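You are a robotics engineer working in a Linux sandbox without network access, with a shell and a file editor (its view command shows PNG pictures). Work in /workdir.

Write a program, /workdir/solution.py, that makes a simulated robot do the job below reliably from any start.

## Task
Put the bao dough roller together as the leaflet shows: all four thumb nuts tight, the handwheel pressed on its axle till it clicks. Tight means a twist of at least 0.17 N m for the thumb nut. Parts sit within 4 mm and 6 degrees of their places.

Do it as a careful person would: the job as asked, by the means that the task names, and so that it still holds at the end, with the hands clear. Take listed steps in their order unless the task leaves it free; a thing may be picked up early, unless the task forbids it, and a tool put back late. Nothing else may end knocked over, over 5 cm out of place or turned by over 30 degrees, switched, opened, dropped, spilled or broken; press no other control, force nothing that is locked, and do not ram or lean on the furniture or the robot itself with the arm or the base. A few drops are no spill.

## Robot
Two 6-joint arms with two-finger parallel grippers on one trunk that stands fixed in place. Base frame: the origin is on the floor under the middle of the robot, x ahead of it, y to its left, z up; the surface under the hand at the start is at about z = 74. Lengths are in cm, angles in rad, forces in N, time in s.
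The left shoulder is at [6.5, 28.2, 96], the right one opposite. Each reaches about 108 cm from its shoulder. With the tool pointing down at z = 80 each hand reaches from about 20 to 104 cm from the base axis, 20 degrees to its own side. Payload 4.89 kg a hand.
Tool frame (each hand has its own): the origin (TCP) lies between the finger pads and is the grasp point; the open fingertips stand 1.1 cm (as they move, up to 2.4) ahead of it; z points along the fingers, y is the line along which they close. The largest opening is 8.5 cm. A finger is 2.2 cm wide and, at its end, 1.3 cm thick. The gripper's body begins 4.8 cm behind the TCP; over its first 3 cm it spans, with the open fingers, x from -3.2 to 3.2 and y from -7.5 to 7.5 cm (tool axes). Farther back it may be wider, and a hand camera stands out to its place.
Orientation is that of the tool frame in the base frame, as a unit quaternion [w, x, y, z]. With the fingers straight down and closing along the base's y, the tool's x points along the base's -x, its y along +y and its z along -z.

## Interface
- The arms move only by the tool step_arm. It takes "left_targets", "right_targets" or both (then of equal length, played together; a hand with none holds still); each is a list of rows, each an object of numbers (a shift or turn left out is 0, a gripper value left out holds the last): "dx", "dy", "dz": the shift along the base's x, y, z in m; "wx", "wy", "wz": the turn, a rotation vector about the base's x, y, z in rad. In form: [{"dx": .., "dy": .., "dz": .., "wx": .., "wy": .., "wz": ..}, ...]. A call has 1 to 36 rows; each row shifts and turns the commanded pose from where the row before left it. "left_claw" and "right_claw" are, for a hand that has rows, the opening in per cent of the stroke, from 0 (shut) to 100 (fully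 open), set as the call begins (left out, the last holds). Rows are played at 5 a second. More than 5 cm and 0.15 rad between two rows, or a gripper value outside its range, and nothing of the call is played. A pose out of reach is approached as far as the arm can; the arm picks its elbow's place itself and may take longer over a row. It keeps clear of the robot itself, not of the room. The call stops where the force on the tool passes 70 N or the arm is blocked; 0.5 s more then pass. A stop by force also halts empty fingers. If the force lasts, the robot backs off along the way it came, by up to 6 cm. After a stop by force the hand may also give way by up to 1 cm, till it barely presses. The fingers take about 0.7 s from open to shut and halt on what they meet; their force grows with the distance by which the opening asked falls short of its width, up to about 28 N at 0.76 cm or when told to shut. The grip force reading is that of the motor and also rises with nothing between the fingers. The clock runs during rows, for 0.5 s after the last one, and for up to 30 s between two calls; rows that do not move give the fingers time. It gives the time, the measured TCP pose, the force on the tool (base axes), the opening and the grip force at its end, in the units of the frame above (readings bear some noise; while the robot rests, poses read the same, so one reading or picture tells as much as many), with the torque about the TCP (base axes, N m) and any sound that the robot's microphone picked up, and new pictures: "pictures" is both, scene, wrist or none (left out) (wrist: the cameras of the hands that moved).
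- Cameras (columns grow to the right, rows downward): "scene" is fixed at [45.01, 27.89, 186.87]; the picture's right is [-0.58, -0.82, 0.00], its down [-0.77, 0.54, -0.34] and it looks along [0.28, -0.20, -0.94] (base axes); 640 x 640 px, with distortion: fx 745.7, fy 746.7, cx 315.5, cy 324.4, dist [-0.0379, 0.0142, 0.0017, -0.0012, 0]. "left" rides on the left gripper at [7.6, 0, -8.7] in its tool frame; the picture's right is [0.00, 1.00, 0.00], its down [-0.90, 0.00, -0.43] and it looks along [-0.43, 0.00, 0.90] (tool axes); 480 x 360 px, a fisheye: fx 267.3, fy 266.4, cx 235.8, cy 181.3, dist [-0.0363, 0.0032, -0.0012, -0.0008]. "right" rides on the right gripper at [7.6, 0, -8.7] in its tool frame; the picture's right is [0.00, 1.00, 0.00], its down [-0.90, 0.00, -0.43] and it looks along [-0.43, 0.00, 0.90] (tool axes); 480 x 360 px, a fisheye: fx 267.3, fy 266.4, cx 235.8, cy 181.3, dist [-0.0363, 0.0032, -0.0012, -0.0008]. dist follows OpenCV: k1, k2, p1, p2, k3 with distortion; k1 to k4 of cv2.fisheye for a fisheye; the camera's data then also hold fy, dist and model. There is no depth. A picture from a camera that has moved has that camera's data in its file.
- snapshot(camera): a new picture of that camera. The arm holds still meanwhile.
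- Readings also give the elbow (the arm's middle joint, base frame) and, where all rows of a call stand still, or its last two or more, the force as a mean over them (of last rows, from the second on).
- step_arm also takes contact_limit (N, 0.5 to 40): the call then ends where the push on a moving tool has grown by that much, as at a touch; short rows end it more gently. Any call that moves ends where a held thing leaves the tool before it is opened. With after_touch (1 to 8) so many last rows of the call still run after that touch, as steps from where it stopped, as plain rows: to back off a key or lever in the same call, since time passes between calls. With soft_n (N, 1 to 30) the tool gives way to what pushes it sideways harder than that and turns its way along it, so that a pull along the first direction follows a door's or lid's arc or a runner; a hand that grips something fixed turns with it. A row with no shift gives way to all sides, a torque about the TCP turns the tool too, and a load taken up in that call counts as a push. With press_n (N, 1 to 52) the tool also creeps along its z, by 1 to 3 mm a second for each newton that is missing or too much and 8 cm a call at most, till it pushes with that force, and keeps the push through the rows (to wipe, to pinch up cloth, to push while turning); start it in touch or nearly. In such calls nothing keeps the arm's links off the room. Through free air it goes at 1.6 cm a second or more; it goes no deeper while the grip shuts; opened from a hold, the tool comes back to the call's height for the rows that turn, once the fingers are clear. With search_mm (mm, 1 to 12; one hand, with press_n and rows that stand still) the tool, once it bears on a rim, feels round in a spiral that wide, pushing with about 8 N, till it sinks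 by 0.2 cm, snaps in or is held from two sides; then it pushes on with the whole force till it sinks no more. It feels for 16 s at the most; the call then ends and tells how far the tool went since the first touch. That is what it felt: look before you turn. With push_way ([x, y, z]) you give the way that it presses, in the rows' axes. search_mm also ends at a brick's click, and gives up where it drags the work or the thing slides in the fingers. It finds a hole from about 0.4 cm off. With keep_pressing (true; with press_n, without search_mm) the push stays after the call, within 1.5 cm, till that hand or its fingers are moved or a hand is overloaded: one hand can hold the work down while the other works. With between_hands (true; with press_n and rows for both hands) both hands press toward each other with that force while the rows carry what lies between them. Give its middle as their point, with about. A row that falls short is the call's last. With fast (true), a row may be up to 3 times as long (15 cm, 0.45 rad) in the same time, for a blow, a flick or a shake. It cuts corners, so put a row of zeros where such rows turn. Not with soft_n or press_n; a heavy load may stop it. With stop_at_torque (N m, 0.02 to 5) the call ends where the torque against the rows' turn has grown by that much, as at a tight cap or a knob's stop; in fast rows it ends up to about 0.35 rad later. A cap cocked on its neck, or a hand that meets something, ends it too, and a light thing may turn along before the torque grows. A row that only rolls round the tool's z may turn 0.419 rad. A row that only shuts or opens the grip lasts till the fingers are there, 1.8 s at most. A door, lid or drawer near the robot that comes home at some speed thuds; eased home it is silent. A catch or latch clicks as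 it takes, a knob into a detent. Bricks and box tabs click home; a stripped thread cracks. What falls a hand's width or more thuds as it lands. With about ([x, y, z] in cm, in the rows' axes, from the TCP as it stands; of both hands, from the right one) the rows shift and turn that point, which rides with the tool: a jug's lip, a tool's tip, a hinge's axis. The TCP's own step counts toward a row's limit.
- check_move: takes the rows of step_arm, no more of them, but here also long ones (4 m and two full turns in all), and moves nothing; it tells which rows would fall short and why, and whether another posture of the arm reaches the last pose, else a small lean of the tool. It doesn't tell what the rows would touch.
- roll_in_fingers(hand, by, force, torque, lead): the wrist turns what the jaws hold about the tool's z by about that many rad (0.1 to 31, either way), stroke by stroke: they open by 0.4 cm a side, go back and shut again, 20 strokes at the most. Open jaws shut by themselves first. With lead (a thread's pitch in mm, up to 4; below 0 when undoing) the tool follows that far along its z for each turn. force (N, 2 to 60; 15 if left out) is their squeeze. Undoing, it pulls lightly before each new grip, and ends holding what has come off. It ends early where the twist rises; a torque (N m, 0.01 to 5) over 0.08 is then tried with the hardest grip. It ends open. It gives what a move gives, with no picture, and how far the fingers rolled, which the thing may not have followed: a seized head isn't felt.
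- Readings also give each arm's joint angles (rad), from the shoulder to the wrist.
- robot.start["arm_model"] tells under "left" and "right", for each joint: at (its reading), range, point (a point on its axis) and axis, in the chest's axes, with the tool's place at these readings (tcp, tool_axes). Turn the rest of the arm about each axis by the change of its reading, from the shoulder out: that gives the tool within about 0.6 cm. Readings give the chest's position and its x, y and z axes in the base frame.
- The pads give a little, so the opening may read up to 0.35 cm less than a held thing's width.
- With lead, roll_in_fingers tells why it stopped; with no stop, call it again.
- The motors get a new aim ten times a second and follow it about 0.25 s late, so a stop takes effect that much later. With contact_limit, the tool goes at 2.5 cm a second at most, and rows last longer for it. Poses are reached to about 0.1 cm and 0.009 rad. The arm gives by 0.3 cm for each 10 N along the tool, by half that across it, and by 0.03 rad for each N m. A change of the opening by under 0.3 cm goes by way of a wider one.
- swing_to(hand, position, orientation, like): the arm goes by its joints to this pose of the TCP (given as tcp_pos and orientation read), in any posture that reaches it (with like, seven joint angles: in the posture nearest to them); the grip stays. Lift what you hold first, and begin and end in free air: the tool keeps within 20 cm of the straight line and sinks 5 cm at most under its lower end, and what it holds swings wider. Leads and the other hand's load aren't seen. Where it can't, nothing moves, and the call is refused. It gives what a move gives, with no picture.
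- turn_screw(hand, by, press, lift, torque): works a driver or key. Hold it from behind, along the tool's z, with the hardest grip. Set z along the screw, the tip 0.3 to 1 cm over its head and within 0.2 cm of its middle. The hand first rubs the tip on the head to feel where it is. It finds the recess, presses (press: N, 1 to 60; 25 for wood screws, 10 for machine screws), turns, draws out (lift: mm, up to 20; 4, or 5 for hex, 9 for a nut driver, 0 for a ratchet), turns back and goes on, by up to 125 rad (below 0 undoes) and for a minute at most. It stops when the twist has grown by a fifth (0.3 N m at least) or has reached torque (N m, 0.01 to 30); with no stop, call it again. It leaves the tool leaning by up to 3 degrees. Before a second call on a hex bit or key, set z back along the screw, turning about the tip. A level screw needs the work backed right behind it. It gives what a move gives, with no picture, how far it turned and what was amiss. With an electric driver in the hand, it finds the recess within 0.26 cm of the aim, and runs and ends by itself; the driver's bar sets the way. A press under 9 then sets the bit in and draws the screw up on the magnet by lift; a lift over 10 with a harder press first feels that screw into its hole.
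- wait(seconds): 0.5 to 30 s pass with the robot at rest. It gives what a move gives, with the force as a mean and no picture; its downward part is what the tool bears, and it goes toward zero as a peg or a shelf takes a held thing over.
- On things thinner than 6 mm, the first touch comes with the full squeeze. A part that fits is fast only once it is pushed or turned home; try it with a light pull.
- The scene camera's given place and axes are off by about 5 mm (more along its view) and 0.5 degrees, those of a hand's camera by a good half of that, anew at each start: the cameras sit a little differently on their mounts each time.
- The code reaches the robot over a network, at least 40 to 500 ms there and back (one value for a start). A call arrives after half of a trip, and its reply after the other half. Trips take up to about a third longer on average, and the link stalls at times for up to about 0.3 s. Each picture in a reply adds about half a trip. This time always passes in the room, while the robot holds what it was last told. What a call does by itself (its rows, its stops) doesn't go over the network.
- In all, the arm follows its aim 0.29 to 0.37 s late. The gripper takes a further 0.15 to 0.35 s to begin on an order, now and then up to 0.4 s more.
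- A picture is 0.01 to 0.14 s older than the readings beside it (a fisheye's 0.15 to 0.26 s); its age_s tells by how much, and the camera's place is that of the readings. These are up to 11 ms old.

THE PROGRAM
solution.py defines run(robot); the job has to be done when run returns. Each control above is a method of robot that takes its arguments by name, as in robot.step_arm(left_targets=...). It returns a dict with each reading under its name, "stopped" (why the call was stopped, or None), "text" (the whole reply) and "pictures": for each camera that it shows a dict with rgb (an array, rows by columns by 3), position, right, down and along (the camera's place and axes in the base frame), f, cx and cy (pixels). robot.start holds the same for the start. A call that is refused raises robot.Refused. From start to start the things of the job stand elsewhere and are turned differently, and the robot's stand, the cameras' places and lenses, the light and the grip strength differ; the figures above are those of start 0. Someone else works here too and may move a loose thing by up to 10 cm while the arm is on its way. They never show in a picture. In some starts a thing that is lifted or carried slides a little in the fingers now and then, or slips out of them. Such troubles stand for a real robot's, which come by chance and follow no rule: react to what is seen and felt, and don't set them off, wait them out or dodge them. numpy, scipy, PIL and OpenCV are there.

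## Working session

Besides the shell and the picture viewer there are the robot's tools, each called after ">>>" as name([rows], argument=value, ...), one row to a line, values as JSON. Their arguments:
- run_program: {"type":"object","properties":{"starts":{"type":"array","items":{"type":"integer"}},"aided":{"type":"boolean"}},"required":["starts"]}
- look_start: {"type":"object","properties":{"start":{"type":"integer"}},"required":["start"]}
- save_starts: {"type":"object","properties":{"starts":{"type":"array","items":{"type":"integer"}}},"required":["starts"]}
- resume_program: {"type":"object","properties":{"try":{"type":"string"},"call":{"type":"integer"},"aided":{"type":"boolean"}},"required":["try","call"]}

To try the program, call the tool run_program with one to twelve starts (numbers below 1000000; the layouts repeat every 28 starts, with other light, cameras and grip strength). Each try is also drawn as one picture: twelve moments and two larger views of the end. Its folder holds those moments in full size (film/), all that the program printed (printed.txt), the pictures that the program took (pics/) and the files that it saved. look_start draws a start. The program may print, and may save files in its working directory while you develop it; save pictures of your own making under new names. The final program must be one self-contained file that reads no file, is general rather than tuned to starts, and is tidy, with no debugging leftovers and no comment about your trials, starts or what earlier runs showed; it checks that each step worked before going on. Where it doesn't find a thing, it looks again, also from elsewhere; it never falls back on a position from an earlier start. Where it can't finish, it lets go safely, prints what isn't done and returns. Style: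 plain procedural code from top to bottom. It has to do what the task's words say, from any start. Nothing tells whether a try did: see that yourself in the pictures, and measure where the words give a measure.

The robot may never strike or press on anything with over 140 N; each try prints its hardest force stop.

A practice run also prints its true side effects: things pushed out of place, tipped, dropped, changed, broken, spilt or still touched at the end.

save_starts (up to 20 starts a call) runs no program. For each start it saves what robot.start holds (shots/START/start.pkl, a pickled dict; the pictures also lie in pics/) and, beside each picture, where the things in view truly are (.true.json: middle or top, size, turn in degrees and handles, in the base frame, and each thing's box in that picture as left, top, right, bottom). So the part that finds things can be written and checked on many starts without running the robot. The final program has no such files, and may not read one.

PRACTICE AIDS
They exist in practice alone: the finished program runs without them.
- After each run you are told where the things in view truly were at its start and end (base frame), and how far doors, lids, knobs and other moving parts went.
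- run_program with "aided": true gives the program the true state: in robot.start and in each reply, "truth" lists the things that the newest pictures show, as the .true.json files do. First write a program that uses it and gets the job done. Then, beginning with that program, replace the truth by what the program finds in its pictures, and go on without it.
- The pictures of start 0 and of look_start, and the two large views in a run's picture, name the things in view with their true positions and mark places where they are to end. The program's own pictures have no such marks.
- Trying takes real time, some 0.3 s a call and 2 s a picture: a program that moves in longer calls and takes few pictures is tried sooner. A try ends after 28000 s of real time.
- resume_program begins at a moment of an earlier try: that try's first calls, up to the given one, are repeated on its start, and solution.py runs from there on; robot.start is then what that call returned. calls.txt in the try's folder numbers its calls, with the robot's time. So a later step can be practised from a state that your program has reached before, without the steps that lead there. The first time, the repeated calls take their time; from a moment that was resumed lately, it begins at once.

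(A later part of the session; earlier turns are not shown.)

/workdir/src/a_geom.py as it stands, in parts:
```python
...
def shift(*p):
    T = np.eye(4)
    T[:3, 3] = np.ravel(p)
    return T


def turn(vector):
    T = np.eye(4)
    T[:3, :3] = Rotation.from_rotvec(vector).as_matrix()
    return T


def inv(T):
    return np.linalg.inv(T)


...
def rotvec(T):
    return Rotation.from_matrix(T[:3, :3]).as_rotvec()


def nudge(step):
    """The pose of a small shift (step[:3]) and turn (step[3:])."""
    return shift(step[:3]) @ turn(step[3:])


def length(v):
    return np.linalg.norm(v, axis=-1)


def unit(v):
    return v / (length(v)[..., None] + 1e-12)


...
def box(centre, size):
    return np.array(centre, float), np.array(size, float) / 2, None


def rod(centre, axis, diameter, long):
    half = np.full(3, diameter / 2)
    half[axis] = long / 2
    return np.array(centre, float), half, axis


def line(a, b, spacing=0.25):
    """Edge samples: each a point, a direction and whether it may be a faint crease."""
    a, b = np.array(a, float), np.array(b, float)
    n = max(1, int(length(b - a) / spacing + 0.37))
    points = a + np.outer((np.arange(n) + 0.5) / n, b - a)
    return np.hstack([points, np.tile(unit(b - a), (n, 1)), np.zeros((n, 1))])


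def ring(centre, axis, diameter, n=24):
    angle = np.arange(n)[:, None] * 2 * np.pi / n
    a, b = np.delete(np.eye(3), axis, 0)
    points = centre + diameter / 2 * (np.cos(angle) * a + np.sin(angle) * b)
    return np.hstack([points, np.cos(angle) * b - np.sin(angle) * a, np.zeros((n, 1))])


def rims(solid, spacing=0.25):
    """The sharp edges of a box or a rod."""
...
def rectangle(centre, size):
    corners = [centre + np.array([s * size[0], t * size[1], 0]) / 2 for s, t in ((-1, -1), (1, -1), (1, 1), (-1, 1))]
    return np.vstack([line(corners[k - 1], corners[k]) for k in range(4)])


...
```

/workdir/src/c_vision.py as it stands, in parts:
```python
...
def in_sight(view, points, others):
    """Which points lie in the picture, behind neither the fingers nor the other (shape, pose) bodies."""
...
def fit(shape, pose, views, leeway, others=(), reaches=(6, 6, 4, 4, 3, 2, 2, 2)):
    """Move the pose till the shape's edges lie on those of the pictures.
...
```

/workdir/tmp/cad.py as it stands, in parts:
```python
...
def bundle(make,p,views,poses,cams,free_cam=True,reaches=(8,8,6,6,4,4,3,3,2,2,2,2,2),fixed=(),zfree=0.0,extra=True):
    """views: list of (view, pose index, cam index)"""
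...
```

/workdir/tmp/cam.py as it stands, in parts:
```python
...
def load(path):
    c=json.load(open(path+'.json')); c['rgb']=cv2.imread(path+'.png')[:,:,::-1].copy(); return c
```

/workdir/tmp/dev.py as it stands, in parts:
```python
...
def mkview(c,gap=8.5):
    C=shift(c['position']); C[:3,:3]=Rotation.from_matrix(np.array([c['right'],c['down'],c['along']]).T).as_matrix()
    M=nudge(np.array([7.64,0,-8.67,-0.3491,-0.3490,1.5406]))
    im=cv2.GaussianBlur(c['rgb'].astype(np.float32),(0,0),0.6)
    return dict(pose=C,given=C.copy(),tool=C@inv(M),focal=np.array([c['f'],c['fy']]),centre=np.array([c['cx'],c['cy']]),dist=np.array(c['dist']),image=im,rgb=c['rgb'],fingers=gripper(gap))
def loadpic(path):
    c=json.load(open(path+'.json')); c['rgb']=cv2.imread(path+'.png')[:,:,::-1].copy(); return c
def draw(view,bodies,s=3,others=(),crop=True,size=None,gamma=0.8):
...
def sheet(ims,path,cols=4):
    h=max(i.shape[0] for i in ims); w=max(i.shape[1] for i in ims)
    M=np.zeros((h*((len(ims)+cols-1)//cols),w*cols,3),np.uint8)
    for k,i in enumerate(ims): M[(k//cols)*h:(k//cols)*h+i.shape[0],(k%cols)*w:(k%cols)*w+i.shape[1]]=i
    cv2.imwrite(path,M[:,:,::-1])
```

View /workdir/tmp/a.png

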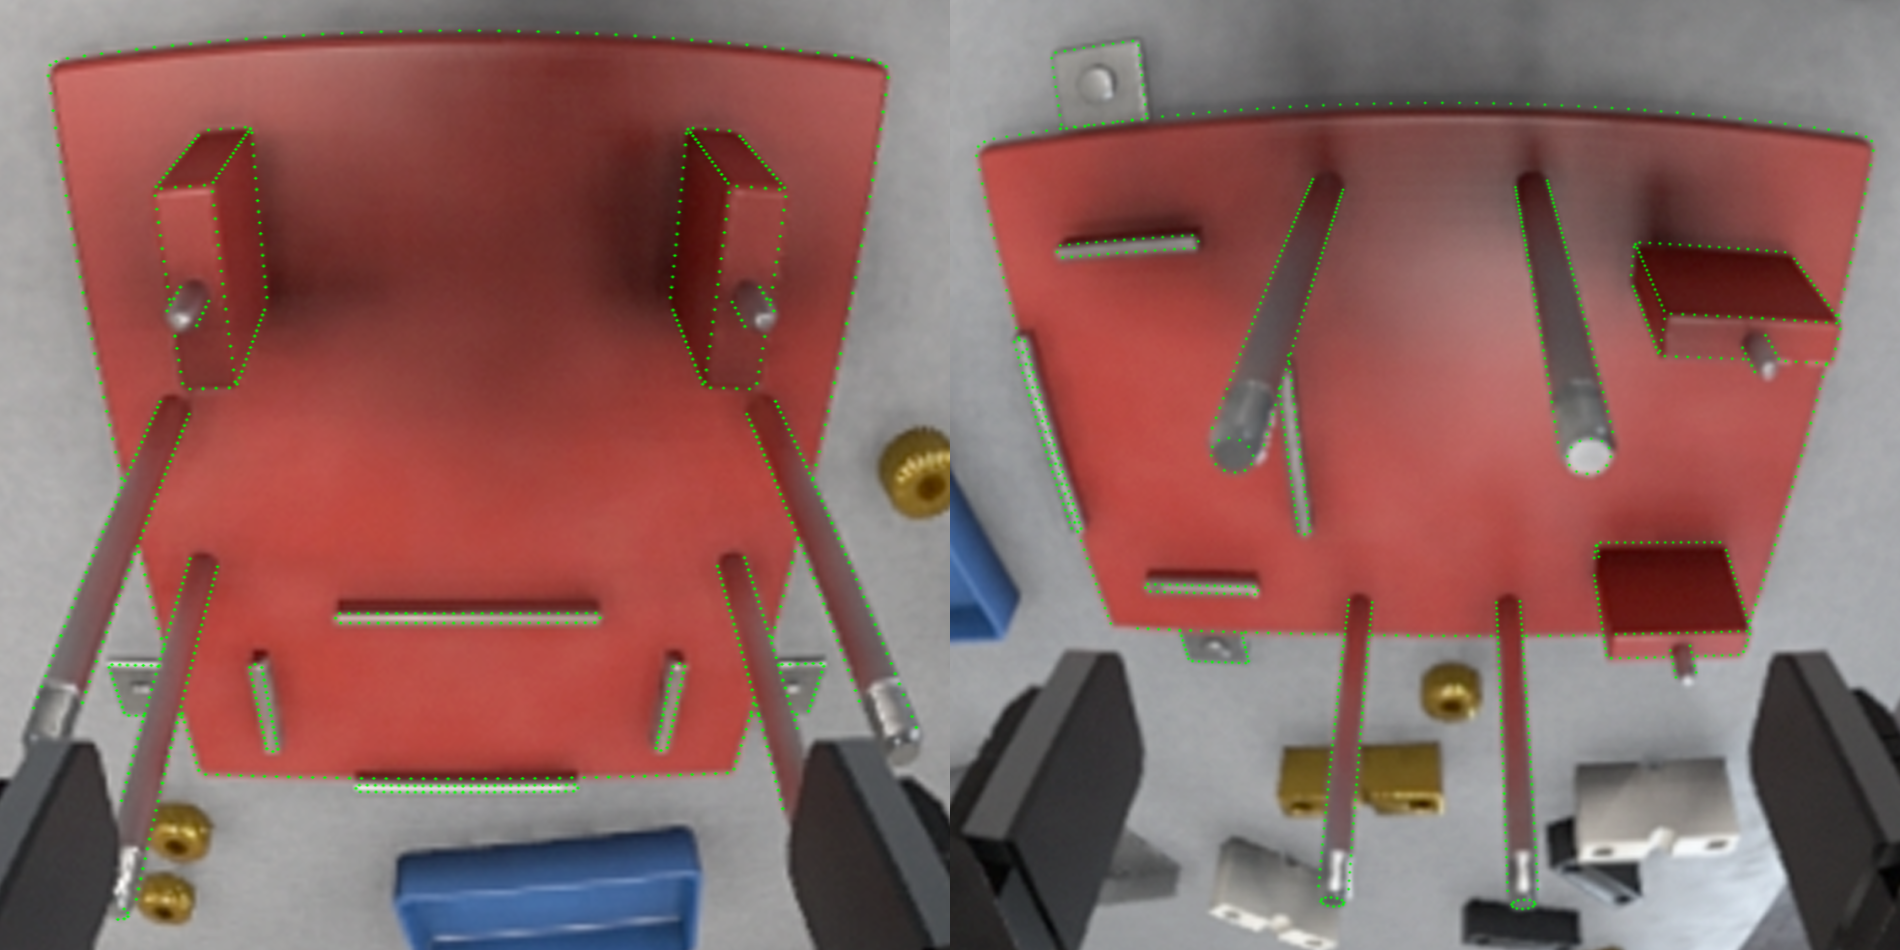

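```bash
cd /workdir
cat > tmp/t2.py <<'EOF'
exec(open('/workdir/tmp/cad.py').read())
M=[]
for s in range(28):
    r=pickle.load(open(f'shots/{s}/start.pkl','rb'))
    for h in ('left','right'):
        q=r[h+'_orientation']; T=shift(r[h+'_tcp_pos']); T[:3,:3]=Rotation.from_quat([*q[1:],q[0]]).as_matrix()
        m=inv(T)@mkview(r['pictures'][h])['pose']; M.append(np.r_[m[:3,3],rotvec(m)])
M=np.array(M); np.set_printoptions(precision=4); print(M.mean(0),M.std(0))
_,_,cams=pickle.load(open('tmp/cal1.pkl','rb'))
fs=sorted(glob.glob('runs/006_start0/pics/*.png'))[3:]+sorted(glob.glob('runs/008_start0/pics/*.png'))[3:]+sorted(glob.glob('runs/005_start0/pics/*.png'))[3:]
V=[]
for f in fs:
    v=mkview(loadpic(f[:-4])); i=int('right' in f); v['pose']=v['given']@nudge(cams[i][:6]); v['i']=i; V.append(v)
def at(x,y,yaw): return shift(x,y,74)@turn([0,0,np.radians(yaw)])
def block(p):
    S=[box((0,0,p['h']/2),(p['l'],p['w'],p['h']))]; E=[rims(S[0],0.2)]+[ring((s*p['u'],0,p['h']),2,p['d']) for s in (-1,1)]
    if 'g' in p:
        E[0]=E[0][~((abs(E[0][:,0])<0.5)&(E[0][:,2]>p['h']-.01))]
        E+=[line((s*p['g'],-.8,p['h']),(s*p['g'],.8,p['h']),.2) for s in (-1,1)]
    return dict(solids=S,edges=np.vstack(E))
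def shelf(p):
    S=[box((0,0,p['t']/2),(p['w'],p['l'],p['t']))]+[box((0,s*(p['l']-p['b'])/2,p['h']/2),(p['w'],p['b'],p['h'])) for s in (-1,1)]
    return dict(solids=S,edges=np.vstack([rims(s) for s in S]+[ring((p['o'],s*p['v'],p['t']),2,p['d']) for s in (-1,1)]))
def guard(p):
    S=[box((0,0,p['t']/2),(p['w'],p['l'],p['t'])),box((0,0,(p['h']+p['t'])/2),(p['gw'],p['gl'],p['h']-p['t']))]
    return dict(solids=S,edges=np.vstack([rims(s) for s in S]+[ring((t*p['u'],s*p['v'],p['t']),2,p['d']) for s in (-1,1) for t in (-1,1)]))
def tray(p):
    S=[box((0,0,p['h']/2),(p['w'],p['l'],p['h']))]
    return dict(solids=S,edges=np.vstack([rims(S[0]),rectangle((0,0,p['h']),(p['w']-2*p['b'],p['l']-2*p['b']))+np.eye(7)[6]]))
def nut(p):
    S=[rod((0,0,p['h']/2),2,p['D'],p['h'])]
    return dict(solids=S,edges=np.vstack([rims(S[0]),ring((0,0,p['h']),2,p['d'])]))
def wheel(p):
    S=[rod((0,0,p['h']/2),2,p['D'],p['h']),rod((p['o'],0,(p['h']+p['H'])/2),2,p['d'],p['H']-p['h'])]
    return dict(solids=S,edges=np.vstack([rims(s) for s in S]))
def roller(p):
    S=[rod((0,0,p['z']),1,p['D'],p['l']),rod((0,(p['a']-p['b'])/2,p['z']),1,p['d'],p['a']+p['b'])]
    return dict(solids=S,edges=np.vstack([rims(s) for s in S]))
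def rest(p):
    S=[box((0,0,p['h']/2),(p['w'],p['l'],p['h']))]
    return dict(solids=S,edges=np.vstack([rims(s) for s in S]))
jobs=[(block,dict(l=6.6,w=1.6,h=2.6,u=2.4,d=.95,g=.45),at(77.6,19.2,6)),(block,dict(l=6.6,w=1.6,h=4,u=2.4,d=.95,g=.45),at(65.4,20.6,0)),(block,dict(l=6.6,w=1.6,h=2.4,u=2.4,d=.95),at(66.9,27.2,-53)),
(shelf,dict(l=12,w=7.2,t=.3,h=2,b=.25,v=5,o=0,d=.7),at(94.3,27.4,26)),(guard,dict(l=16,w=6.6,t=.3,h=2,gw=1.4,gl=5,u=2.4,v=7,d=.95),at(84.4,-25.5,-2)),
(tray,dict(l=11,w=6.6,h=2.2,b=.3),at(93.7,5.2,8)),(nut,dict(D=2.15,h=1.4,d=.8),at(73.9,13.9,0)),(wheel,dict(D=5.6,h=1.8,H=4.2,o=1.8,d=1.4),at(96.3,-36.5,164)),
(roller,dict(D=3.6,l=12,z=2.3,a=8.2,b=8.2,d=.8),at(67.2,-30.1,19)),(roller,dict(D=3.6,l=12,z=2.3,a=8.2,b=10.6,d=.8),at(73.8,-29,19)@shift(0,1.2,0)),(rest,dict(w=12,l=12.5,h=.5),at(70.3,-29,19))]
ims=[]
for make,p,T in jobs:
    d=np.array([length(v['pose'][:3,3]-T[:3,3])+100*(not in_sight(v,T[None,:3,3]+Z,())[0]) for v in V]); o=np.argsort(d)[:8]; o=o[d[o]<42]
    vs=[(V[k],0,V[k]['i']) for k in o]
    T,s=fit(make(p),T,[v[0] for v in vs],[1,1,0,0,0,.1]); print(make.__name__,len(vs),round(s,2),end=' ')
    p,(T,),_=bundle(make,p,vs,[T],list(cams),free_cam=False,reaches=(4,4,3,3,2,2,2)); print('   ',T[:3,3],np.degrees(rotvec(T)[2]).round(2))
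    ims.append(draw(vs[0][0],[(make(p),T)],s=5,size=480))
sheet(ims,'tmp/a.png')
EOF
time OMP_NUM_THREADS=1 python3 tmp/t2.py
```

```text
[ 7.6305 -0.0084 -8.6815 -0.3485 -0.3486  1.5421] [0.0462 0.0357 0.0243 0.0008 0.0009 0.0008]
block 8 0.51 support 0.549 med 0.655 {'l': 6.436, 'w': 1.469, 'h': 2.562, 'u': 2.389, 'd': 0.954, 'g': 0.502}
    [77.5256 19.1329 74.    ] 6.14
block 8 0.45 support 0.543 med 0.56 {'l': 6.597, 'w': 1.568, 'h': 4.138, 'u': 2.433, 'd': 0.919, 'g': 0.495}
    [65.2992 20.6035 74.    ] -0.07
block 8 0.56 support 0.6 med 0.574 {'l': 6.511, 'w': 1.545, 'h': 2.457, 'u': 2.418, 'd': 0.921}
    [66.9046 27.2425 74.    ] -52.61
shelf 6 0.68 support 0.698 med 0.363 {'l': 11.991, 'w': 7.08, 't': 0.39, 'h': 1.902, 'b': 0.291, 'v': 5.006, 'o': -0.068, 'd': 0.771}
    [94.2143 27.4882 74.    ] 26.29
guard 8 0.46 support 0.544 med 0.553 {'l': 16.068, 'w': 6.552, 't': 0.391, 'h': 1.797, 'gw': 1.245, 'gl': 4.824, 'u': 2.404, 'v': 7.03, 'd': 0.963}
    [ 84.6019 -25.4263  74.    ] -2.12
tray 8 0.55 support 0.645 med 0.522 {'l': 10.899, 'w': 6.385, 'h': 2.092, 'b': 0.19}
    [93.6869  5.1822 74.    ] 7.89
nut 8 0.51 support 0.597 med 0.615 {'D': 2.061, 'h': 1.591, 'd': 0.774}
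    [73.9297 13.8712 74.    ] 2.39
wheel 2 0.51 support 0.565 med 0.471 {'D': 5.659, 'h': 1.722, 'H': 3.885, 'o': 1.704, 'd': 1.336}
    [ 96.387  -36.5252  74.    ] 162.43
roller 5 0.5 support 0.559 med 0.398 {'D': 3.637, 'l': 11.806, 'z': 2.287, 'a': 8.137, 'b': 8.165, 'd': 0.954}
    [ 67.2159 -30.0395  74.    ] 19.43
roller 8 0.48 support 0.559 med 0.489 {'D': 3.591, 'l': 11.749, 'z': 2.359, 'a': 8.077, 'b': 10.546, 'd': 0.985}
    [ 73.4432 -27.8661  74.    ] 19.35
rest 6 0.19 support 0.421 med 0.454 {'w': 11.58, 'l': 12.864, 'h': 0.504}
    [ 70.4183 -28.6363  74.    ] 19.69
real	0m13.147s
user	0m12.312s
sys	0m0.750s
```

View /workdir/tmp/a.png

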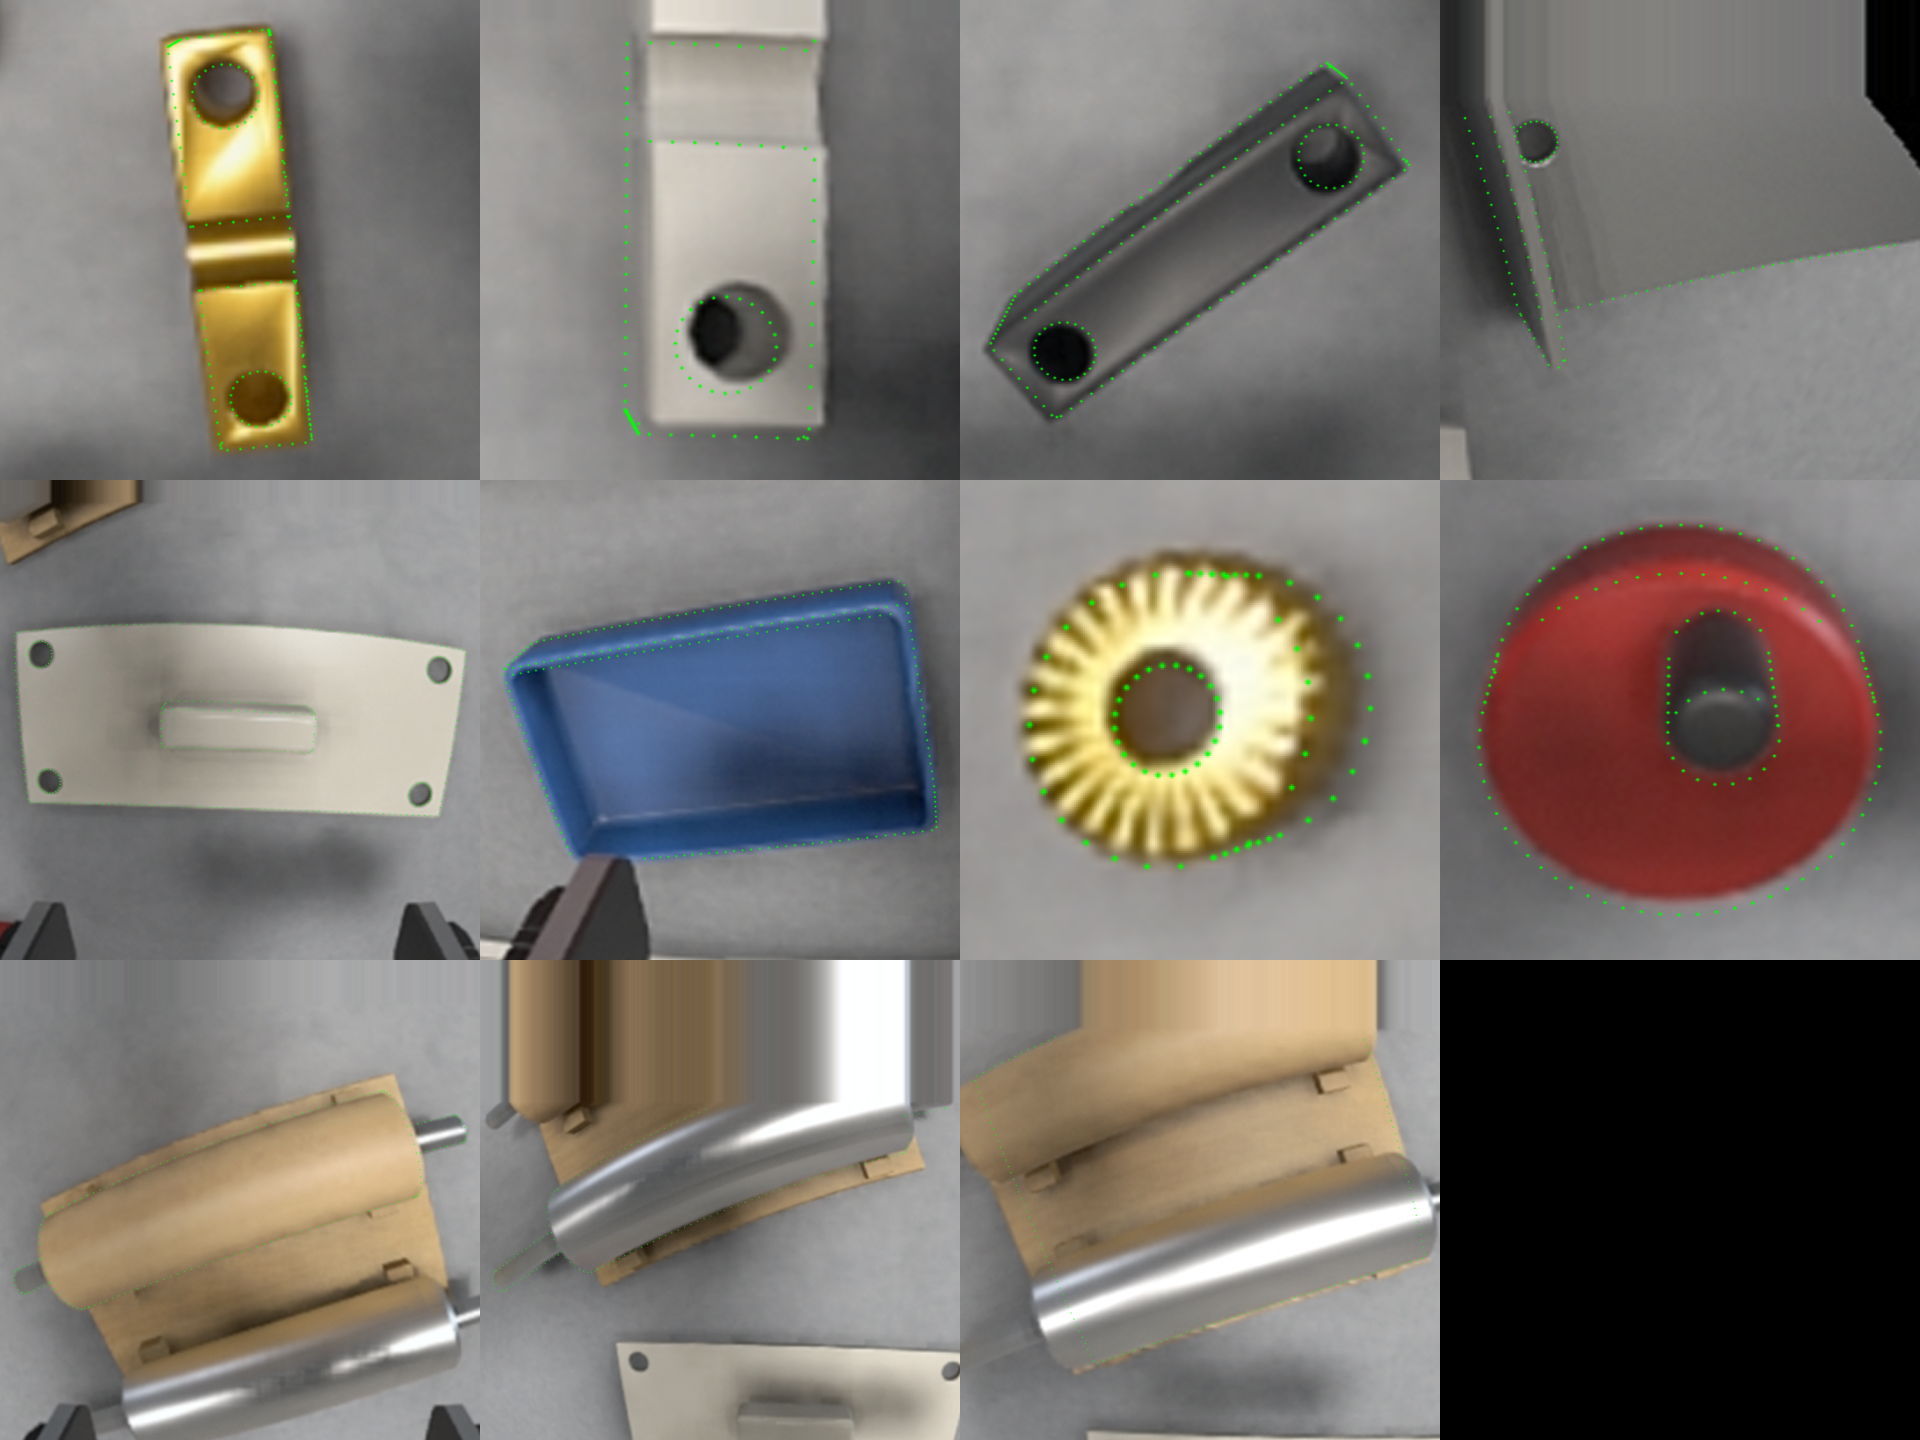

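```bash
cd /workdir
cat > src/b_parts.py <<'EOF'


# ---------------------------------------------------------------- the gripper

def tip_length(gap):
    """How far the fingertips stand ahead of the TCP at this opening."""
    return np.interp(gap, [0, 1.2, 2.45, 3.83, 5.52, 6.83, 8.52], [2.38, 2.43, 2.40, 2.28, 2.02, 1.67, 1.08])


def gripper(gap):
    tip = tip_length(gap)
    solids = [box((0, 0, -7.1), (4.4, 8, 4.6))]
    for side in (-1, 1):
        solids += [box((0, side * (gap / 2 + 0.375), tip - 0.3), (2.2, 0.75, 0.6)),
                   box((0, side * (gap / 2 + 0.65), tip - 2.45), (2.2, 1.3, 3.7)),
                   box((0, side * (gap / 2 + 1.5), tip - 5.0), (3, 3, 2)),
                   box((0, side * 6.7, -6.3), (2.8, 1.6, 5.8))]
    return solids
EOF
cat > src/d_motion.py <<'EOF'


# ---------------------------------------------------------------- moving

SIDE = {"left": 1, "right": -1}
DOWN = turn(np.pi * Y)
state = {}


class Trouble(Exception):
    """A step did not work."""


def order(control, **arguments):
    state["reading"] = getattr(state["robot"], control)(**arguments)
    return state["reading"]


def tool(hand):
    w, *xyz = state["reading"][hand + "_orientation"]
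    return shift(state["reading"][hand + "_tcp_pos"]) @ turn(Rotation.from_quat([*xyz, w]).as_rotvec())


def finger_gap(hand):
    return state["reading"][hand + "_finger_gap"]


def hand_pose(position, yaw=0.0, lean=(0, 0, 0)):
    """Fingers down, turned about the vertical by yaw and then by the level rotation vector lean."""
    return shift(position) @ turn(lean) @ turn(yaw * Z) @ DOWN


def yaw_and_lean(pose):
    lean = unit(np.cross(-Z, pose[:3, 2])) * np.arccos(np.clip(-pose[2, 2], -1, 1))
    upright = turn(-lean) @ pose
    return np.arctan2(-upright[0, 1], upright[1, 1]), lean


def spare_reach(hand, pose):
    """How far the arm is from fully stretched at this pose; below 0 where it cannot take the pose."""
    wrist = pose[:3, 3] - 24.2 * pose[:3, 2] - [6, 42 * SIDE[hand], 96]
    out = length(wrist[:2])
    if out < 28:
        return -1.0
    heading = np.arctan2(wrist[1], wrist[0]) + SIDE[hand] * np.arcsin(13.4 / out)
    across = np.array([-np.sin(heading), np.cos(heading), 0])
    yaw = yaw_and_lean(pose)[0]
    if abs(yaw - heading) > 2.75 or abs(yaw) > 3.0 or abs(across @ pose[:3, 2]) > 0.93:
        return -1.0
    return 81.7 - length(wrist + 13.4 * SIDE[hand] * across - 10 * unit(np.cross(pose[:3, 2], across)))


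def way(a, b, step):
    """Poses from a to b, a row apart, that turn the wrist the way its range allows."""
    start, end = (np.hstack([pose[:3, 3], *yaw_and_lean(pose)]) for pose in (a, b))
    change = end - start
    n = int(max(length(change[:3]) / step, (abs(change[3]) + length(change[4:])) / 0.14)) + 1
    return [hand_pose(q[:3], q[3], q[4:]) for q in np.linspace(start, end, n + 1)[1:]]


def move(hand, *poses, step=4.0, gap=None, rest=0, **options):
    """Lead the hand through the poses, then keep it still for rest rows. Gives why it stopped early, or None."""
    path = [state["aim"][hand]]
    for pose in poses:
        path += way(path[-1], pose, step)
    path += path[-1:] * rest
    if gap is not None:
        options[hand + "_claw"] = float(np.clip(100 * gap / 8.5, 0, 100))
    pictures = options.pop("pictures", "none")
    while len(path) > 1:
        rows = [dict(zip(("dx", "dy", "dz", "wx", "wy", "wz"),
                         np.r_[(b[:3, 3] - a[:3, 3]) / 100, rotvec(b @ inv(a))].round(6).tolist()))
                for a, b in zip(path[:36], path[1:])]
        path = path[len(rows):]
        reading = order("step_arm", **{hand + "_targets": rows}, **options,
                        pictures=pictures if len(path) == 1 else "none")
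        miss = inv(path[0]) @ tool(hand)
        if reading["stopped"] or length(miss[:3, 3]) > 1.0:
            state["aim"][hand] = tool(hand)
            return reading["stopped"] or "out of reach"
        # Half of what the arm misses its aim by is made up for in the next move.
        state["aim"][hand] = path[0] @ nudge(np.r_[miss[:3, 3], rotvec(miss)] / 2)
    return None
EOF
cat > tmp/survey_run.py <<'EOF'
import pickle
def run(robot):
    state.update(robot=robot,reading=robot.start,aim={})
    for h in SIDE: state['aim'][h]=tool(h)
    log=[]
    T=robot.start['truth']
    def shot(h,*poses):
        why=move(h,*poses,rest=2,pictures='wrist')
        if why: print(h,why,poses[-1][:3,3])
        log.append((h,dict(state['reading'])))
    move('right',hand_pose((56,-42,102)))
    for h,s in SIDE.items():
        for x,y,lean in ((68,38,0),(88,37,0.2),(86,12,0.2),(68,12,0)):
            shot(h,hand_pose((x,y*s,97),0,-lean*Y))
        if h=='left':
            im=state['reading']['pictures'][h]
            from scipy import ndimage
            rgb=im['rgb'].astype(float); m=(rgb[...,0]>1.7*rgb[...,1])&(rgb[...,0]>60)
            lab,n=ndimage.label(m); k=np.argmax(np.bincount(lab.ravel())[1:])+1
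            yy,xx=np.nonzero(lab==k); px=np.stack([xx,yy],1).astype(float)[:,None]
            K=np.array([[im['f'],0,im['cx']],[0,im['fy'],im['cy']],[0,0,1]])
            n=cv2.fisheye.undistortPoints(px,K,np.array(im['dist']))[:,0]
            ray=n[:,:1]*im['right']+n[:,1:]*im['down']+im['along']
            P=im['position']+ray*((74.8-im['position'][2])/ray[:,2:])
            cy=(np.percentile(P[:,1],3)+np.percentile(P[:,1],97))/2; cx=np.percentile(P[:,0],1)+11
            print('base',cx,cy)
        for dx,dy,z,yaw,lean in ((-1,0,89,0,0.1),(0,-3,89,1.57,-0.15),(3,0,90,2.2*-s,0),(0,3,89,-1.57,-0.15))[::s]:
            if abs(yaw)>2: continue
            shot(h,hand_pose((cx+dx,cy+dy,z),yaw)@turn(lean*Y))
        move(h,hand_pose((66,20*s,97)),hand_pose((56,42*s,102)))
    pickle.dump((T,log),open('survey.pkl','wb'))
EOF
cat src/a_geom.py src/b_parts.py src/d_motion.py tmp/survey_run.py > solution.py
python3 - <<'EOF'
for f in ('a_geom','d_motion'): exec(open(f'/workdir/src/{f}.py').read())
print(spare_reach('left',hand_pose((76.43,1.79,86.88),0,0.44*Y)), spare_reach('left',hand_pose((103.92,17.91,101.5),0,-.55*Y)),spare_reach('right',hand_pose((103.43,-8.2,83.79),0,-.55*Y)))
for x,y,lean in ((68,38,0),(88,37,0.2),(86,12,0.2),(68,12,0)): print(spare_reach('left',hand_pose((x,y,97),0,-lean*Y)))
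print(spare_reach('right',hand_pose((78,12,89),-1.57)@turn(-.15*Y)),spare_reach('left',hand_pose((78,-9,89),1.57)@turn(-.15*Y)))
print((hand_pose((0,0,0),0)@turn(.1*Y))[:3,2])
EOF
```

```text
-0.12574293443068996 -0.07127105471337813 -0.06020340903890542
25.11248018097423
11.53078171880155
8.059967575076158
18.86476138798116
-1.465773139234983 0.36583605725407153
[-0.09983342  0.         -0.99500417]
```

```bash
cd /workdir; python3 - <<'EOF'
s=open('tmp/survey_run.py').read()
s=s.replace("((-1,0,89,0,0.1),(0,-3,89,1.57,-0.15),(3,0,90,2.2*-s,0),(0,3,89,-1.57,-0.15))[::s]","((0,0,89,1.57*s,0.1),(-2,0,89,0,0.0),(0,3*s,89,-1.57*s,-0.2))")
open('tmp/survey_run.py','w').write(s)
EOF
cat src/a_geom.py src/b_parts.py src/d_motion.py tmp/survey_run.py > solution.py
```

```text
(no output)
```

>>> run_program(starts=[3,7,22,27,13,19], aided=true)

```text
start 3: the program ran to its end; ended at 55 s after 17 calls; force stops 0; side effects: none; picture: runs/009_start3/film.png
truly, at the start (base frame, cm): brass block middle [72.6, 27.6, 75.3], turned 1.0 degrees; brass block middle [82.7, 27.3, 75.3], turned -104.0 degrees; white block middle [66.9, 8.4, 76.0], turned -61.0 degrees; white block middle [70.4, 16.1, 76.0], turned -133.0 degrees; black block middle [73.4, 8.0, 75.2], turned -176.0 degrees; black block middle [63.9, 29.4, 75.2], turned 177.0 degrees; wooden roller middle [69.7, -36.0, 76.3], turned 3.0 degrees; steel roller middle [76.4, -36.9, 76.3], turned 3.0 degrees; finger guard middle [90.7, -30.5, 75.0], turned -13.0 degrees; feed shelf middle [91.7, 15.5, 75.0], turned -5.0 degrees; dough tray middle [99.0, -6.5, 75.1], turned -86.0 degrees; thumb nut middle [64.2, -17.5, 74.7], turned -147.0 degrees; thumb nut middle [80.1, 4.6, 74.7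], turned -148.0 degrees; thumb nut middle [97.1, -20.8, 74.7], turned -100.0 degrees; thumb nut middle [90.4, -38.9, 74.7], turned 2.0 degrees; handwheel middle [100.4, -41.5, 76.1], turned -109.0 degrees
truly, at the end (base frame, cm): brass block middle [72.6, 27.6, 75.3], turned 1.0 degrees; brass block middle [82.7, 27.3, 75.3], turned -104.0 degrees; white block middle [66.9, 8.4, 76.0], turned -61.0 degrees; white block middle [70.4, 16.1, 76.0], turned -133.0 degrees; black block middle [73.4, 8.0, 75.2], turned -176.0 degrees; black block middle [63.9, 29.4, 75.2], turned 177.0 degrees; wooden roller middle [69.7, -36.0, 76.3], turned 3.0 degrees; steel roller middle [76.4, -36.9, 76.3], turned 3.0 degrees; finger guard middle [90.7, -30.5, 75.0], turned -13.0 degrees; feed shelf middle [91.7, 15.5, 75.0], turned -5.0 degrees; dough tray middle [99.0, -6.5, 75.1], turned -86.0 degrees; thumb nut middle [64.2, -17.5, 74.7], turned -147.0 degrees; thumb nut middle [80.1, 4.6, 74.7], turned -148.0 degrees; thumb nut middle [97.1, -20.8, 74.7], turned -100.0 degrees; thumb nut middle [90.4, -38.9, 74.7], turned 2.0 degrees; handwheel middle [100.4, -41.5, 76.1], turned -109.0 degrees
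base 79.24680972878545 -7.73585731493183

start 7: the program ran to its end; ended at 58 s after 17 calls; force stops 0; side effects: none; picture: runs/009_start7/film.png
truly, at the start (base frame, cm): brass block middle [76.1, 31.4, 75.3], turned 74.0 degrees; brass block middle [77.7, 19.9, 75.3], turned -112.0 degrees; white block middle [62.6, 2.0, 76.0], turned 6.0 degrees; white block middle [84.4, 36.6, 76.0], turned -144.0 degrees; black block middle [65.5, 24.8, 75.2], turned 10.0 degrees; black block middle [95.4, -5.6, 75.2], turned 136.0 degrees; wooden roller middle [66.4, -15.0, 76.3], turned -17.0 degrees; steel roller middle [72.4, -18.1, 76.3], turned -17.0 degrees; finger guard middle [83.7, -35.3, 75.0], turned -79.0 degrees; feed shelf middle [99.6, 33.6, 75.0], turned 92.0 degrees; dough tray middle [97.3, 13.7, 75.1], turned 170.0 degrees; thumb nut middle [88.0, -14.2, 74.7], turned -107.0 degrees; thumb nut middle [87.5, 17.9, 74.7], turned -12.0 degrees; thumb nut middle [84.7, -19.9, 74.7], turned -143.0 degrees; thumb nut middle [81.3, -12.3, 74.7], turned -23.0 degrees; handwheel middle [96.5, -29.8, 76.1], turned 32.0 degrees
truly, at the end (base frame, cm): brass block middle [76.1, 31.4, 75.3], turned 74.0 degrees; brass block middle [77.7, 19.9, 75.3], turned -112.0 degrees; white block middle [62.6, 2.0, 76.0], turned 6.0 degrees; white block middle [84.4, 36.6, 76.0], turned -144.0 degrees; black block middle [65.5, 24.8, 75.2], turned 10.0 degrees; black block middle [95.4, -5.6, 75.2], turned 136.0 degrees; wooden roller middle [66.4, -15.0, 76.3], turned -17.0 degrees; steel roller middle [72.4, -18.1, 76.3], turned -17.0 degrees; finger guard middle [83.7, -35.3, 75.0], turned -79.0 degrees; feed shelf middle [99.6,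 33.6, 75.0], turned 92.0 degrees; dough tray middle [97.3, 13.7, 75.1], turned 170.0 degrees; thumb nut middle [88.0, -14.2, 74.7], turned -107.0 degrees; thumb nut middle [87.5, 17.9, 74.7], turned -12.0 degrees; thumb nut middle [84.7, -19.9, 74.7], turned -143.0 degrees; thumb nut middle [81.3, -12.3, 74.7], turned -23.0 degrees; handwheel middle [96.5, -29.8, 76.1], turned 32.0 degrees
base 79.57853559649789 1.923894299423432

start 22: the program ran to its end; ended at 51 s after 17 calls; force stops 0; side effects: none; picture: runs/009_start22/film.png
truly, at the start (base frame, cm): brass block middle [60.7, -8.4, 75.3], turned -124.0 degrees; brass block middle [70.0, 20.7, 75.3], turned 96.0 degrees; white block middle [79.8, 22.4, 76.0], turned 95.0 degrees; white block middle [59.5, 11.5, 76.0], turned -176.0 degrees; black block middle [65.9, 27.4, 75.2], turned 4.0 degrees; black block middle [77.7, 38.9, 75.2], turned 85.0 degrees; wooden roller middle [62.5, -25.4, 76.3], turned -9.0 degrees; steel roller middle [68.9, -27.6, 76.3], turned -9.0 degrees; finger guard middle [80.7, -35.5, 75.0], turned -84.0 degrees; feed shelf middle [92.3, 25.8, 75.0], turned -36.0 degrees; dough tray middle [92.4, 14.1, 75.1], turned -177.0 degrees; thumb nut middle [97.0, 7.4, 74.7], turned 16.0 degrees; thumb nut middle [85.3, -22.5, 74.7], turned -21.0 degrees; thumb nut middle [79.0, -20.2, 74.7], turned -19.0 degrees; thumb nut middle [99.4, -27.4, 74.7], turned 71.0 degrees; handwheel middle [93.7, 1.4, 76.1], turned 176.0 degrees
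truly, at the end (base frame, cm): brass block middle [60.7, -8.4, 75.3], turned -124.0 degrees; brass block middle [70.0, 20.7, 75.3], turned 96.0 degrees; white block middle [79.8, 22.4, 76.0], turned 95.0 degrees; white block middle [59.5, 11.5, 76.0], turned -176.0 degrees; black block middle [65.9, 27.4, 75.2], turned 4.0 degrees; black block middle [77.7, 38.9, 75.2], turned 85.0 degrees; wooden roller middle [62.5, -25.4, 76.3], turned -9.0 degrees; steel roller middle [68.9, -27.6, 76.3], turned -9.0 degrees; finger guard middle [80.7, -35.5, 75.0], turned -84.0 degrees; feed shelf middle [92.3, 25.8, 75.0], turned -36.0 degrees; dough tray middle [92.4, 14.1, 75.1], turned -177.0 degrees; thumb nut middle [97.0, 7.4, 74.7], turned 16.0 degrees; thumb nut middle [85.3, -22.5, 74.7], turned -21.0 degrees; thumb nut middle [79.0, -20.2, 74.7], turned -19.0 degrees; thumb nut middle [99.4, -27.4, 74.7], turned 71.0 degrees; handwheel middle [93.7, 1.4, 76.1], turned 176.0 degrees
base 74.73364760431244 2.267591416741167

start 27: the program ran to its end; ended at 52 s after 17 calls; force stops 0; side effects: none; picture: runs/009_start27/film.png
truly, at the start (base frame, cm): brass block middle [58.1, -6.9, 75.3], turned 32.0 degrees; brass block middle [59.8, 29.6, 75.3], turned 24.0 degrees; white block middle [96.2, 18.8, 76.0], turned 0.0 degrees; white block middle [90.9, 5.7, 76.0], turned 11.0 degrees; black block middle [65.7, 43.2, 75.2], turned -92.0 degrees; black block middle [73.9, 50.5, 75.2], turned 64.0 degrees; wooden roller middle [66.1, -15.6, 76.3], turned -3.0 degrees; steel roller middle [72.6, -17.2, 76.3], turned -3.0 degrees; finger guard middle [89.6, -18.9, 75.0], turned 171.0 degrees; feed shelf middle [94.4, 45.9, 75.0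], turned 66.0 degrees; dough tray middle [81.2, 34.6, 75.1], turned 9.0 degrees; thumb nut middle [95.1, 2.4, 74.7], turned -173.0 degrees; thumb nut middle [81.6, -4.1, 74.7], turned -84.0 degrees; thumb nut middle [91.3, 15.7, 74.7], turned 19.0 degrees; thumb nut middle [94.2, -30.4, 74.7], turned 37.0 degrees; handwheel middle [95.8, -6.3, 76.1], turned -44.0 degrees
truly, at the end (base frame, cm): brass block middle [58.1, -6.9, 75.3], turned 32.0 degrees; brass block middle [59.8, 29.6, 75.3], turned 24.0 degrees; white block middle [96.2, 18.8, 76.0], turned 0.0 degrees; white block middle [90.9, 5.7, 76.0], turned 11.0 degrees; black block middle [65.7, 43.2, 75.2], turned -92.0 degrees; black block middle [73.9, 50.5, 75.2], turned 64.0 degrees; wooden roller middle [66.1, -15.6, 76.3], turned -3.0 degrees; steel roller middle [72.6, -17.2, 76.3], turned -3.0 degrees; finger guard middle [89.6, -18.9, 75.0], turned 171.0 degrees; feed shelf middle [94.4, 45.9, 75.0], turned 66.0 degrees; dough tray middle [81.2, 34.6, 75.1], turned 9.0 degrees; thumb nut middle [95.1, 2.4, 74.7], turned -173.0 degrees; thumb nut middle [81.6, -4.1, 74.7], turned -84.0 degrees; thumb nut middle [91.3, 15.7, 74.7], turned 19.0 degrees; thumb nut middle [94.2, -30.4, 74.7], turned 37.0 degrees; handwheel middle [95.8, -6.3, 76.1], turned -44.0 degrees
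base 75.05031541665265 11.63415650657791

start 13: the program ran to its end; ended at 51 s after 17 calls; force stops 0; side effects: none; picture: runs/009_start13/film.png
truly, at the start (base frame, cm): brass block middle [61.1, 11.2, 75.3], turned -11.0 degrees; brass block middle [77.7, 18.3, 75.3], turned -33.0 degrees; white block middle [72.0, 37.0, 76.0], turned -10.0 degrees; white block middle [61.6, -3.5, 76.0], turned 15.0 degrees; black block middle [67.4, 22.5, 75.2], turned -2.0 degrees; black block middle [68.1, 29.2, 75.2], turned 100.0 degrees; wooden roller middle [63.9, -28.3, 76.3], turned 2.0 degrees; steel roller middle [70.6, -29.3, 76.3], turned 2.0 degrees; finger guard middle [81.6, -28.7, 75.0], turned -114.0 degrees; feed shelf middle [92.2, 27.8, 75.0], turned -158.0 degrees; dough tray middle [93.9, 10.1, 75.1], turned 38.0 degrees; thumb nut middle [74.0, 12.2, 74.7], turned -14.0 degrees; thumb nut middle [105.2, -35.1, 74.7], turned -33.0 degrees; thumb nut middle [58.6, -11.8, 74.7], turned -109.0 degrees; thumb nut middle [65.6, -16.6, 74.7], turned -75.0 degrees; handwheel middle [93.9, -28.3, 76.1], turned 35.0 degrees
truly, at the end (base frame, cm): brass block middle [61.1, 11.2, 75.3], turned -11.0 degrees; brass block middle [77.7, 18.3, 75.3], turned -33.0 degrees; white block middle [72.0, 37.0, 76.0], turned -10.0 degrees; white block middle [61.6, -3.5, 76.0], turned 15.0 degrees; black block middle [67.4, 22.5, 75.2], turned -2.0 degrees; black block middle [68.1, 29.2, 75.2], turned 100.0 degrees; wooden roller middle [63.9, -28.3, 76.3], turned 2.0 degrees; steel roller middle [70.6, -29.3, 76.3], turned 2.0 degrees; finger guard middle [81.6, -28.7, 75.0], turned -114.0 degrees; feed shelf middle [92.2, 27.8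, 75.0], turned -158.0 degrees; dough tray middle [93.9, 10.1, 75.1], turned 38.0 degrees; thumb nut middle [74.0, 12.2, 74.7], turned -14.0 degrees; thumb nut middle [105.2, -35.1, 74.7], turned -33.0 degrees; thumb nut middle [58.6, -11.8, 74.7], turned -109.0 degrees; thumb nut middle [65.6, -16.6, 74.7], turned -75.0 degrees; handwheel middle [93.9, -28.3, 76.1], turned 35.0 degrees
base 74.41248507227073 -2.6351199917538946

start 19: the program ran to its end; ended at 61 s after 17 calls; force stops 0; side effects: none; picture: runs/009_start19/film.png
truly, at the start (base frame, cm): brass block middle [64.4, 8.9, 75.3], turned 149.0 degrees; brass block middle [73.2, 31.2, 75.3], turned 111.0 degrees; white block middle [64.1, 18.5, 76.0], turned -64.0 degrees; white block middle [82.9, 44.9, 76.0], turned -29.0 degrees; black block middle [86.4, 24.4, 75.2], turned 141.0 degrees; black block middle [63.6, 29.6, 75.2], turned 121.0 degrees; wooden roller middle [70.0, -15.3, 76.3], turned -24.0 degrees; steel roller middle [75.6, -19.1, 76.3], turned -24.0 degrees; finger guard middle [96.0, -34.9, 75.0], turned 37.0 degrees; feed shelf middle [91.2, 35.8, 75.0], turned -90.0 degrees; dough tray middle [97.4, 21.8, 75.1], turned 14.0 degrees; thumb nut middle [90.7, -8.5, 74.7], turned 20.0 degrees; thumb nut middle [74.2, 23.6, 74.7], turned -27.0 degrees; thumb nut middle [93.8, -19.0, 74.7], turned 15.0 degrees; thumb nut middle [77.8, -34.7, 74.7], turned -166.0 degrees; handwheel middle [102.2, -17.6, 76.1], turned 89.0 degrees
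truly, at the end (base frame, cm): brass block middle [64.4, 8.9, 75.3], turned 149.0 degrees; brass block middle [73.2, 31.2, 75.3], turned 111.0 degrees; white block middle [64.1, 18.5, 76.0], turned -64.0 degrees; white block middle [82.9, 44.9, 76.0], turned -29.0 degrees; black block middle [86.4, 24.4, 75.2], turned 141.0 degrees; black block middle [63.6, 29.6, 75.2], turned 121.0 degrees; wooden roller middle [70.0, -15.3, 76.3], turned -24.0 degrees; steel roller middle [75.6, -19.1, 76.3], turned -24.0 degrees; finger guard middle [96.0, -34.9, 75.0], turned 37.0 degrees; feed shelf middle [91.2, 35.8, 75.0], turned -90.0 degrees; dough tray middle [97.4, 21.8, 75.1], turned 14.0 degrees; thumb nut middle [90.7, -8.5, 74.7], turned 20.0 degrees; thumb nut middle [74.2, 23.6, 74.7], turned -27.0 degrees; thumb nut middle [93.8, -19.0, 74.7], turned 15.0 degrees; thumb nut middle [77.8, -34.7, 74.7], turned -166.0 degrees; handwheel middle [102.2, -17.6, 76.1], turned 89.0 degrees
base 79.20483358808565 6.502684070719729
```

```bash
cd /workdir; ls runs; python3 -c "
from PIL import Image
import glob
M=Image.new('RGB',(1920,1440))
for k,s in enumerate((22,7)):
    fs=sorted(glob.glob(f'runs/*_start{s}/pics/*.png'))[3:]
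    fs=fs[:4]+fs[7:11]
    for i,f in enumerate(fs): M.paste(Image.open(f),((i%4)*480,(i//4+2*k)*360))
M.save('tmp/a.png')
"
```

```text
003_start1
004_start0
005_start0
006_start0
007_start0
008_start0
009_start13
009_start19
009_start22
009_start27
009_start3
009_start7
```

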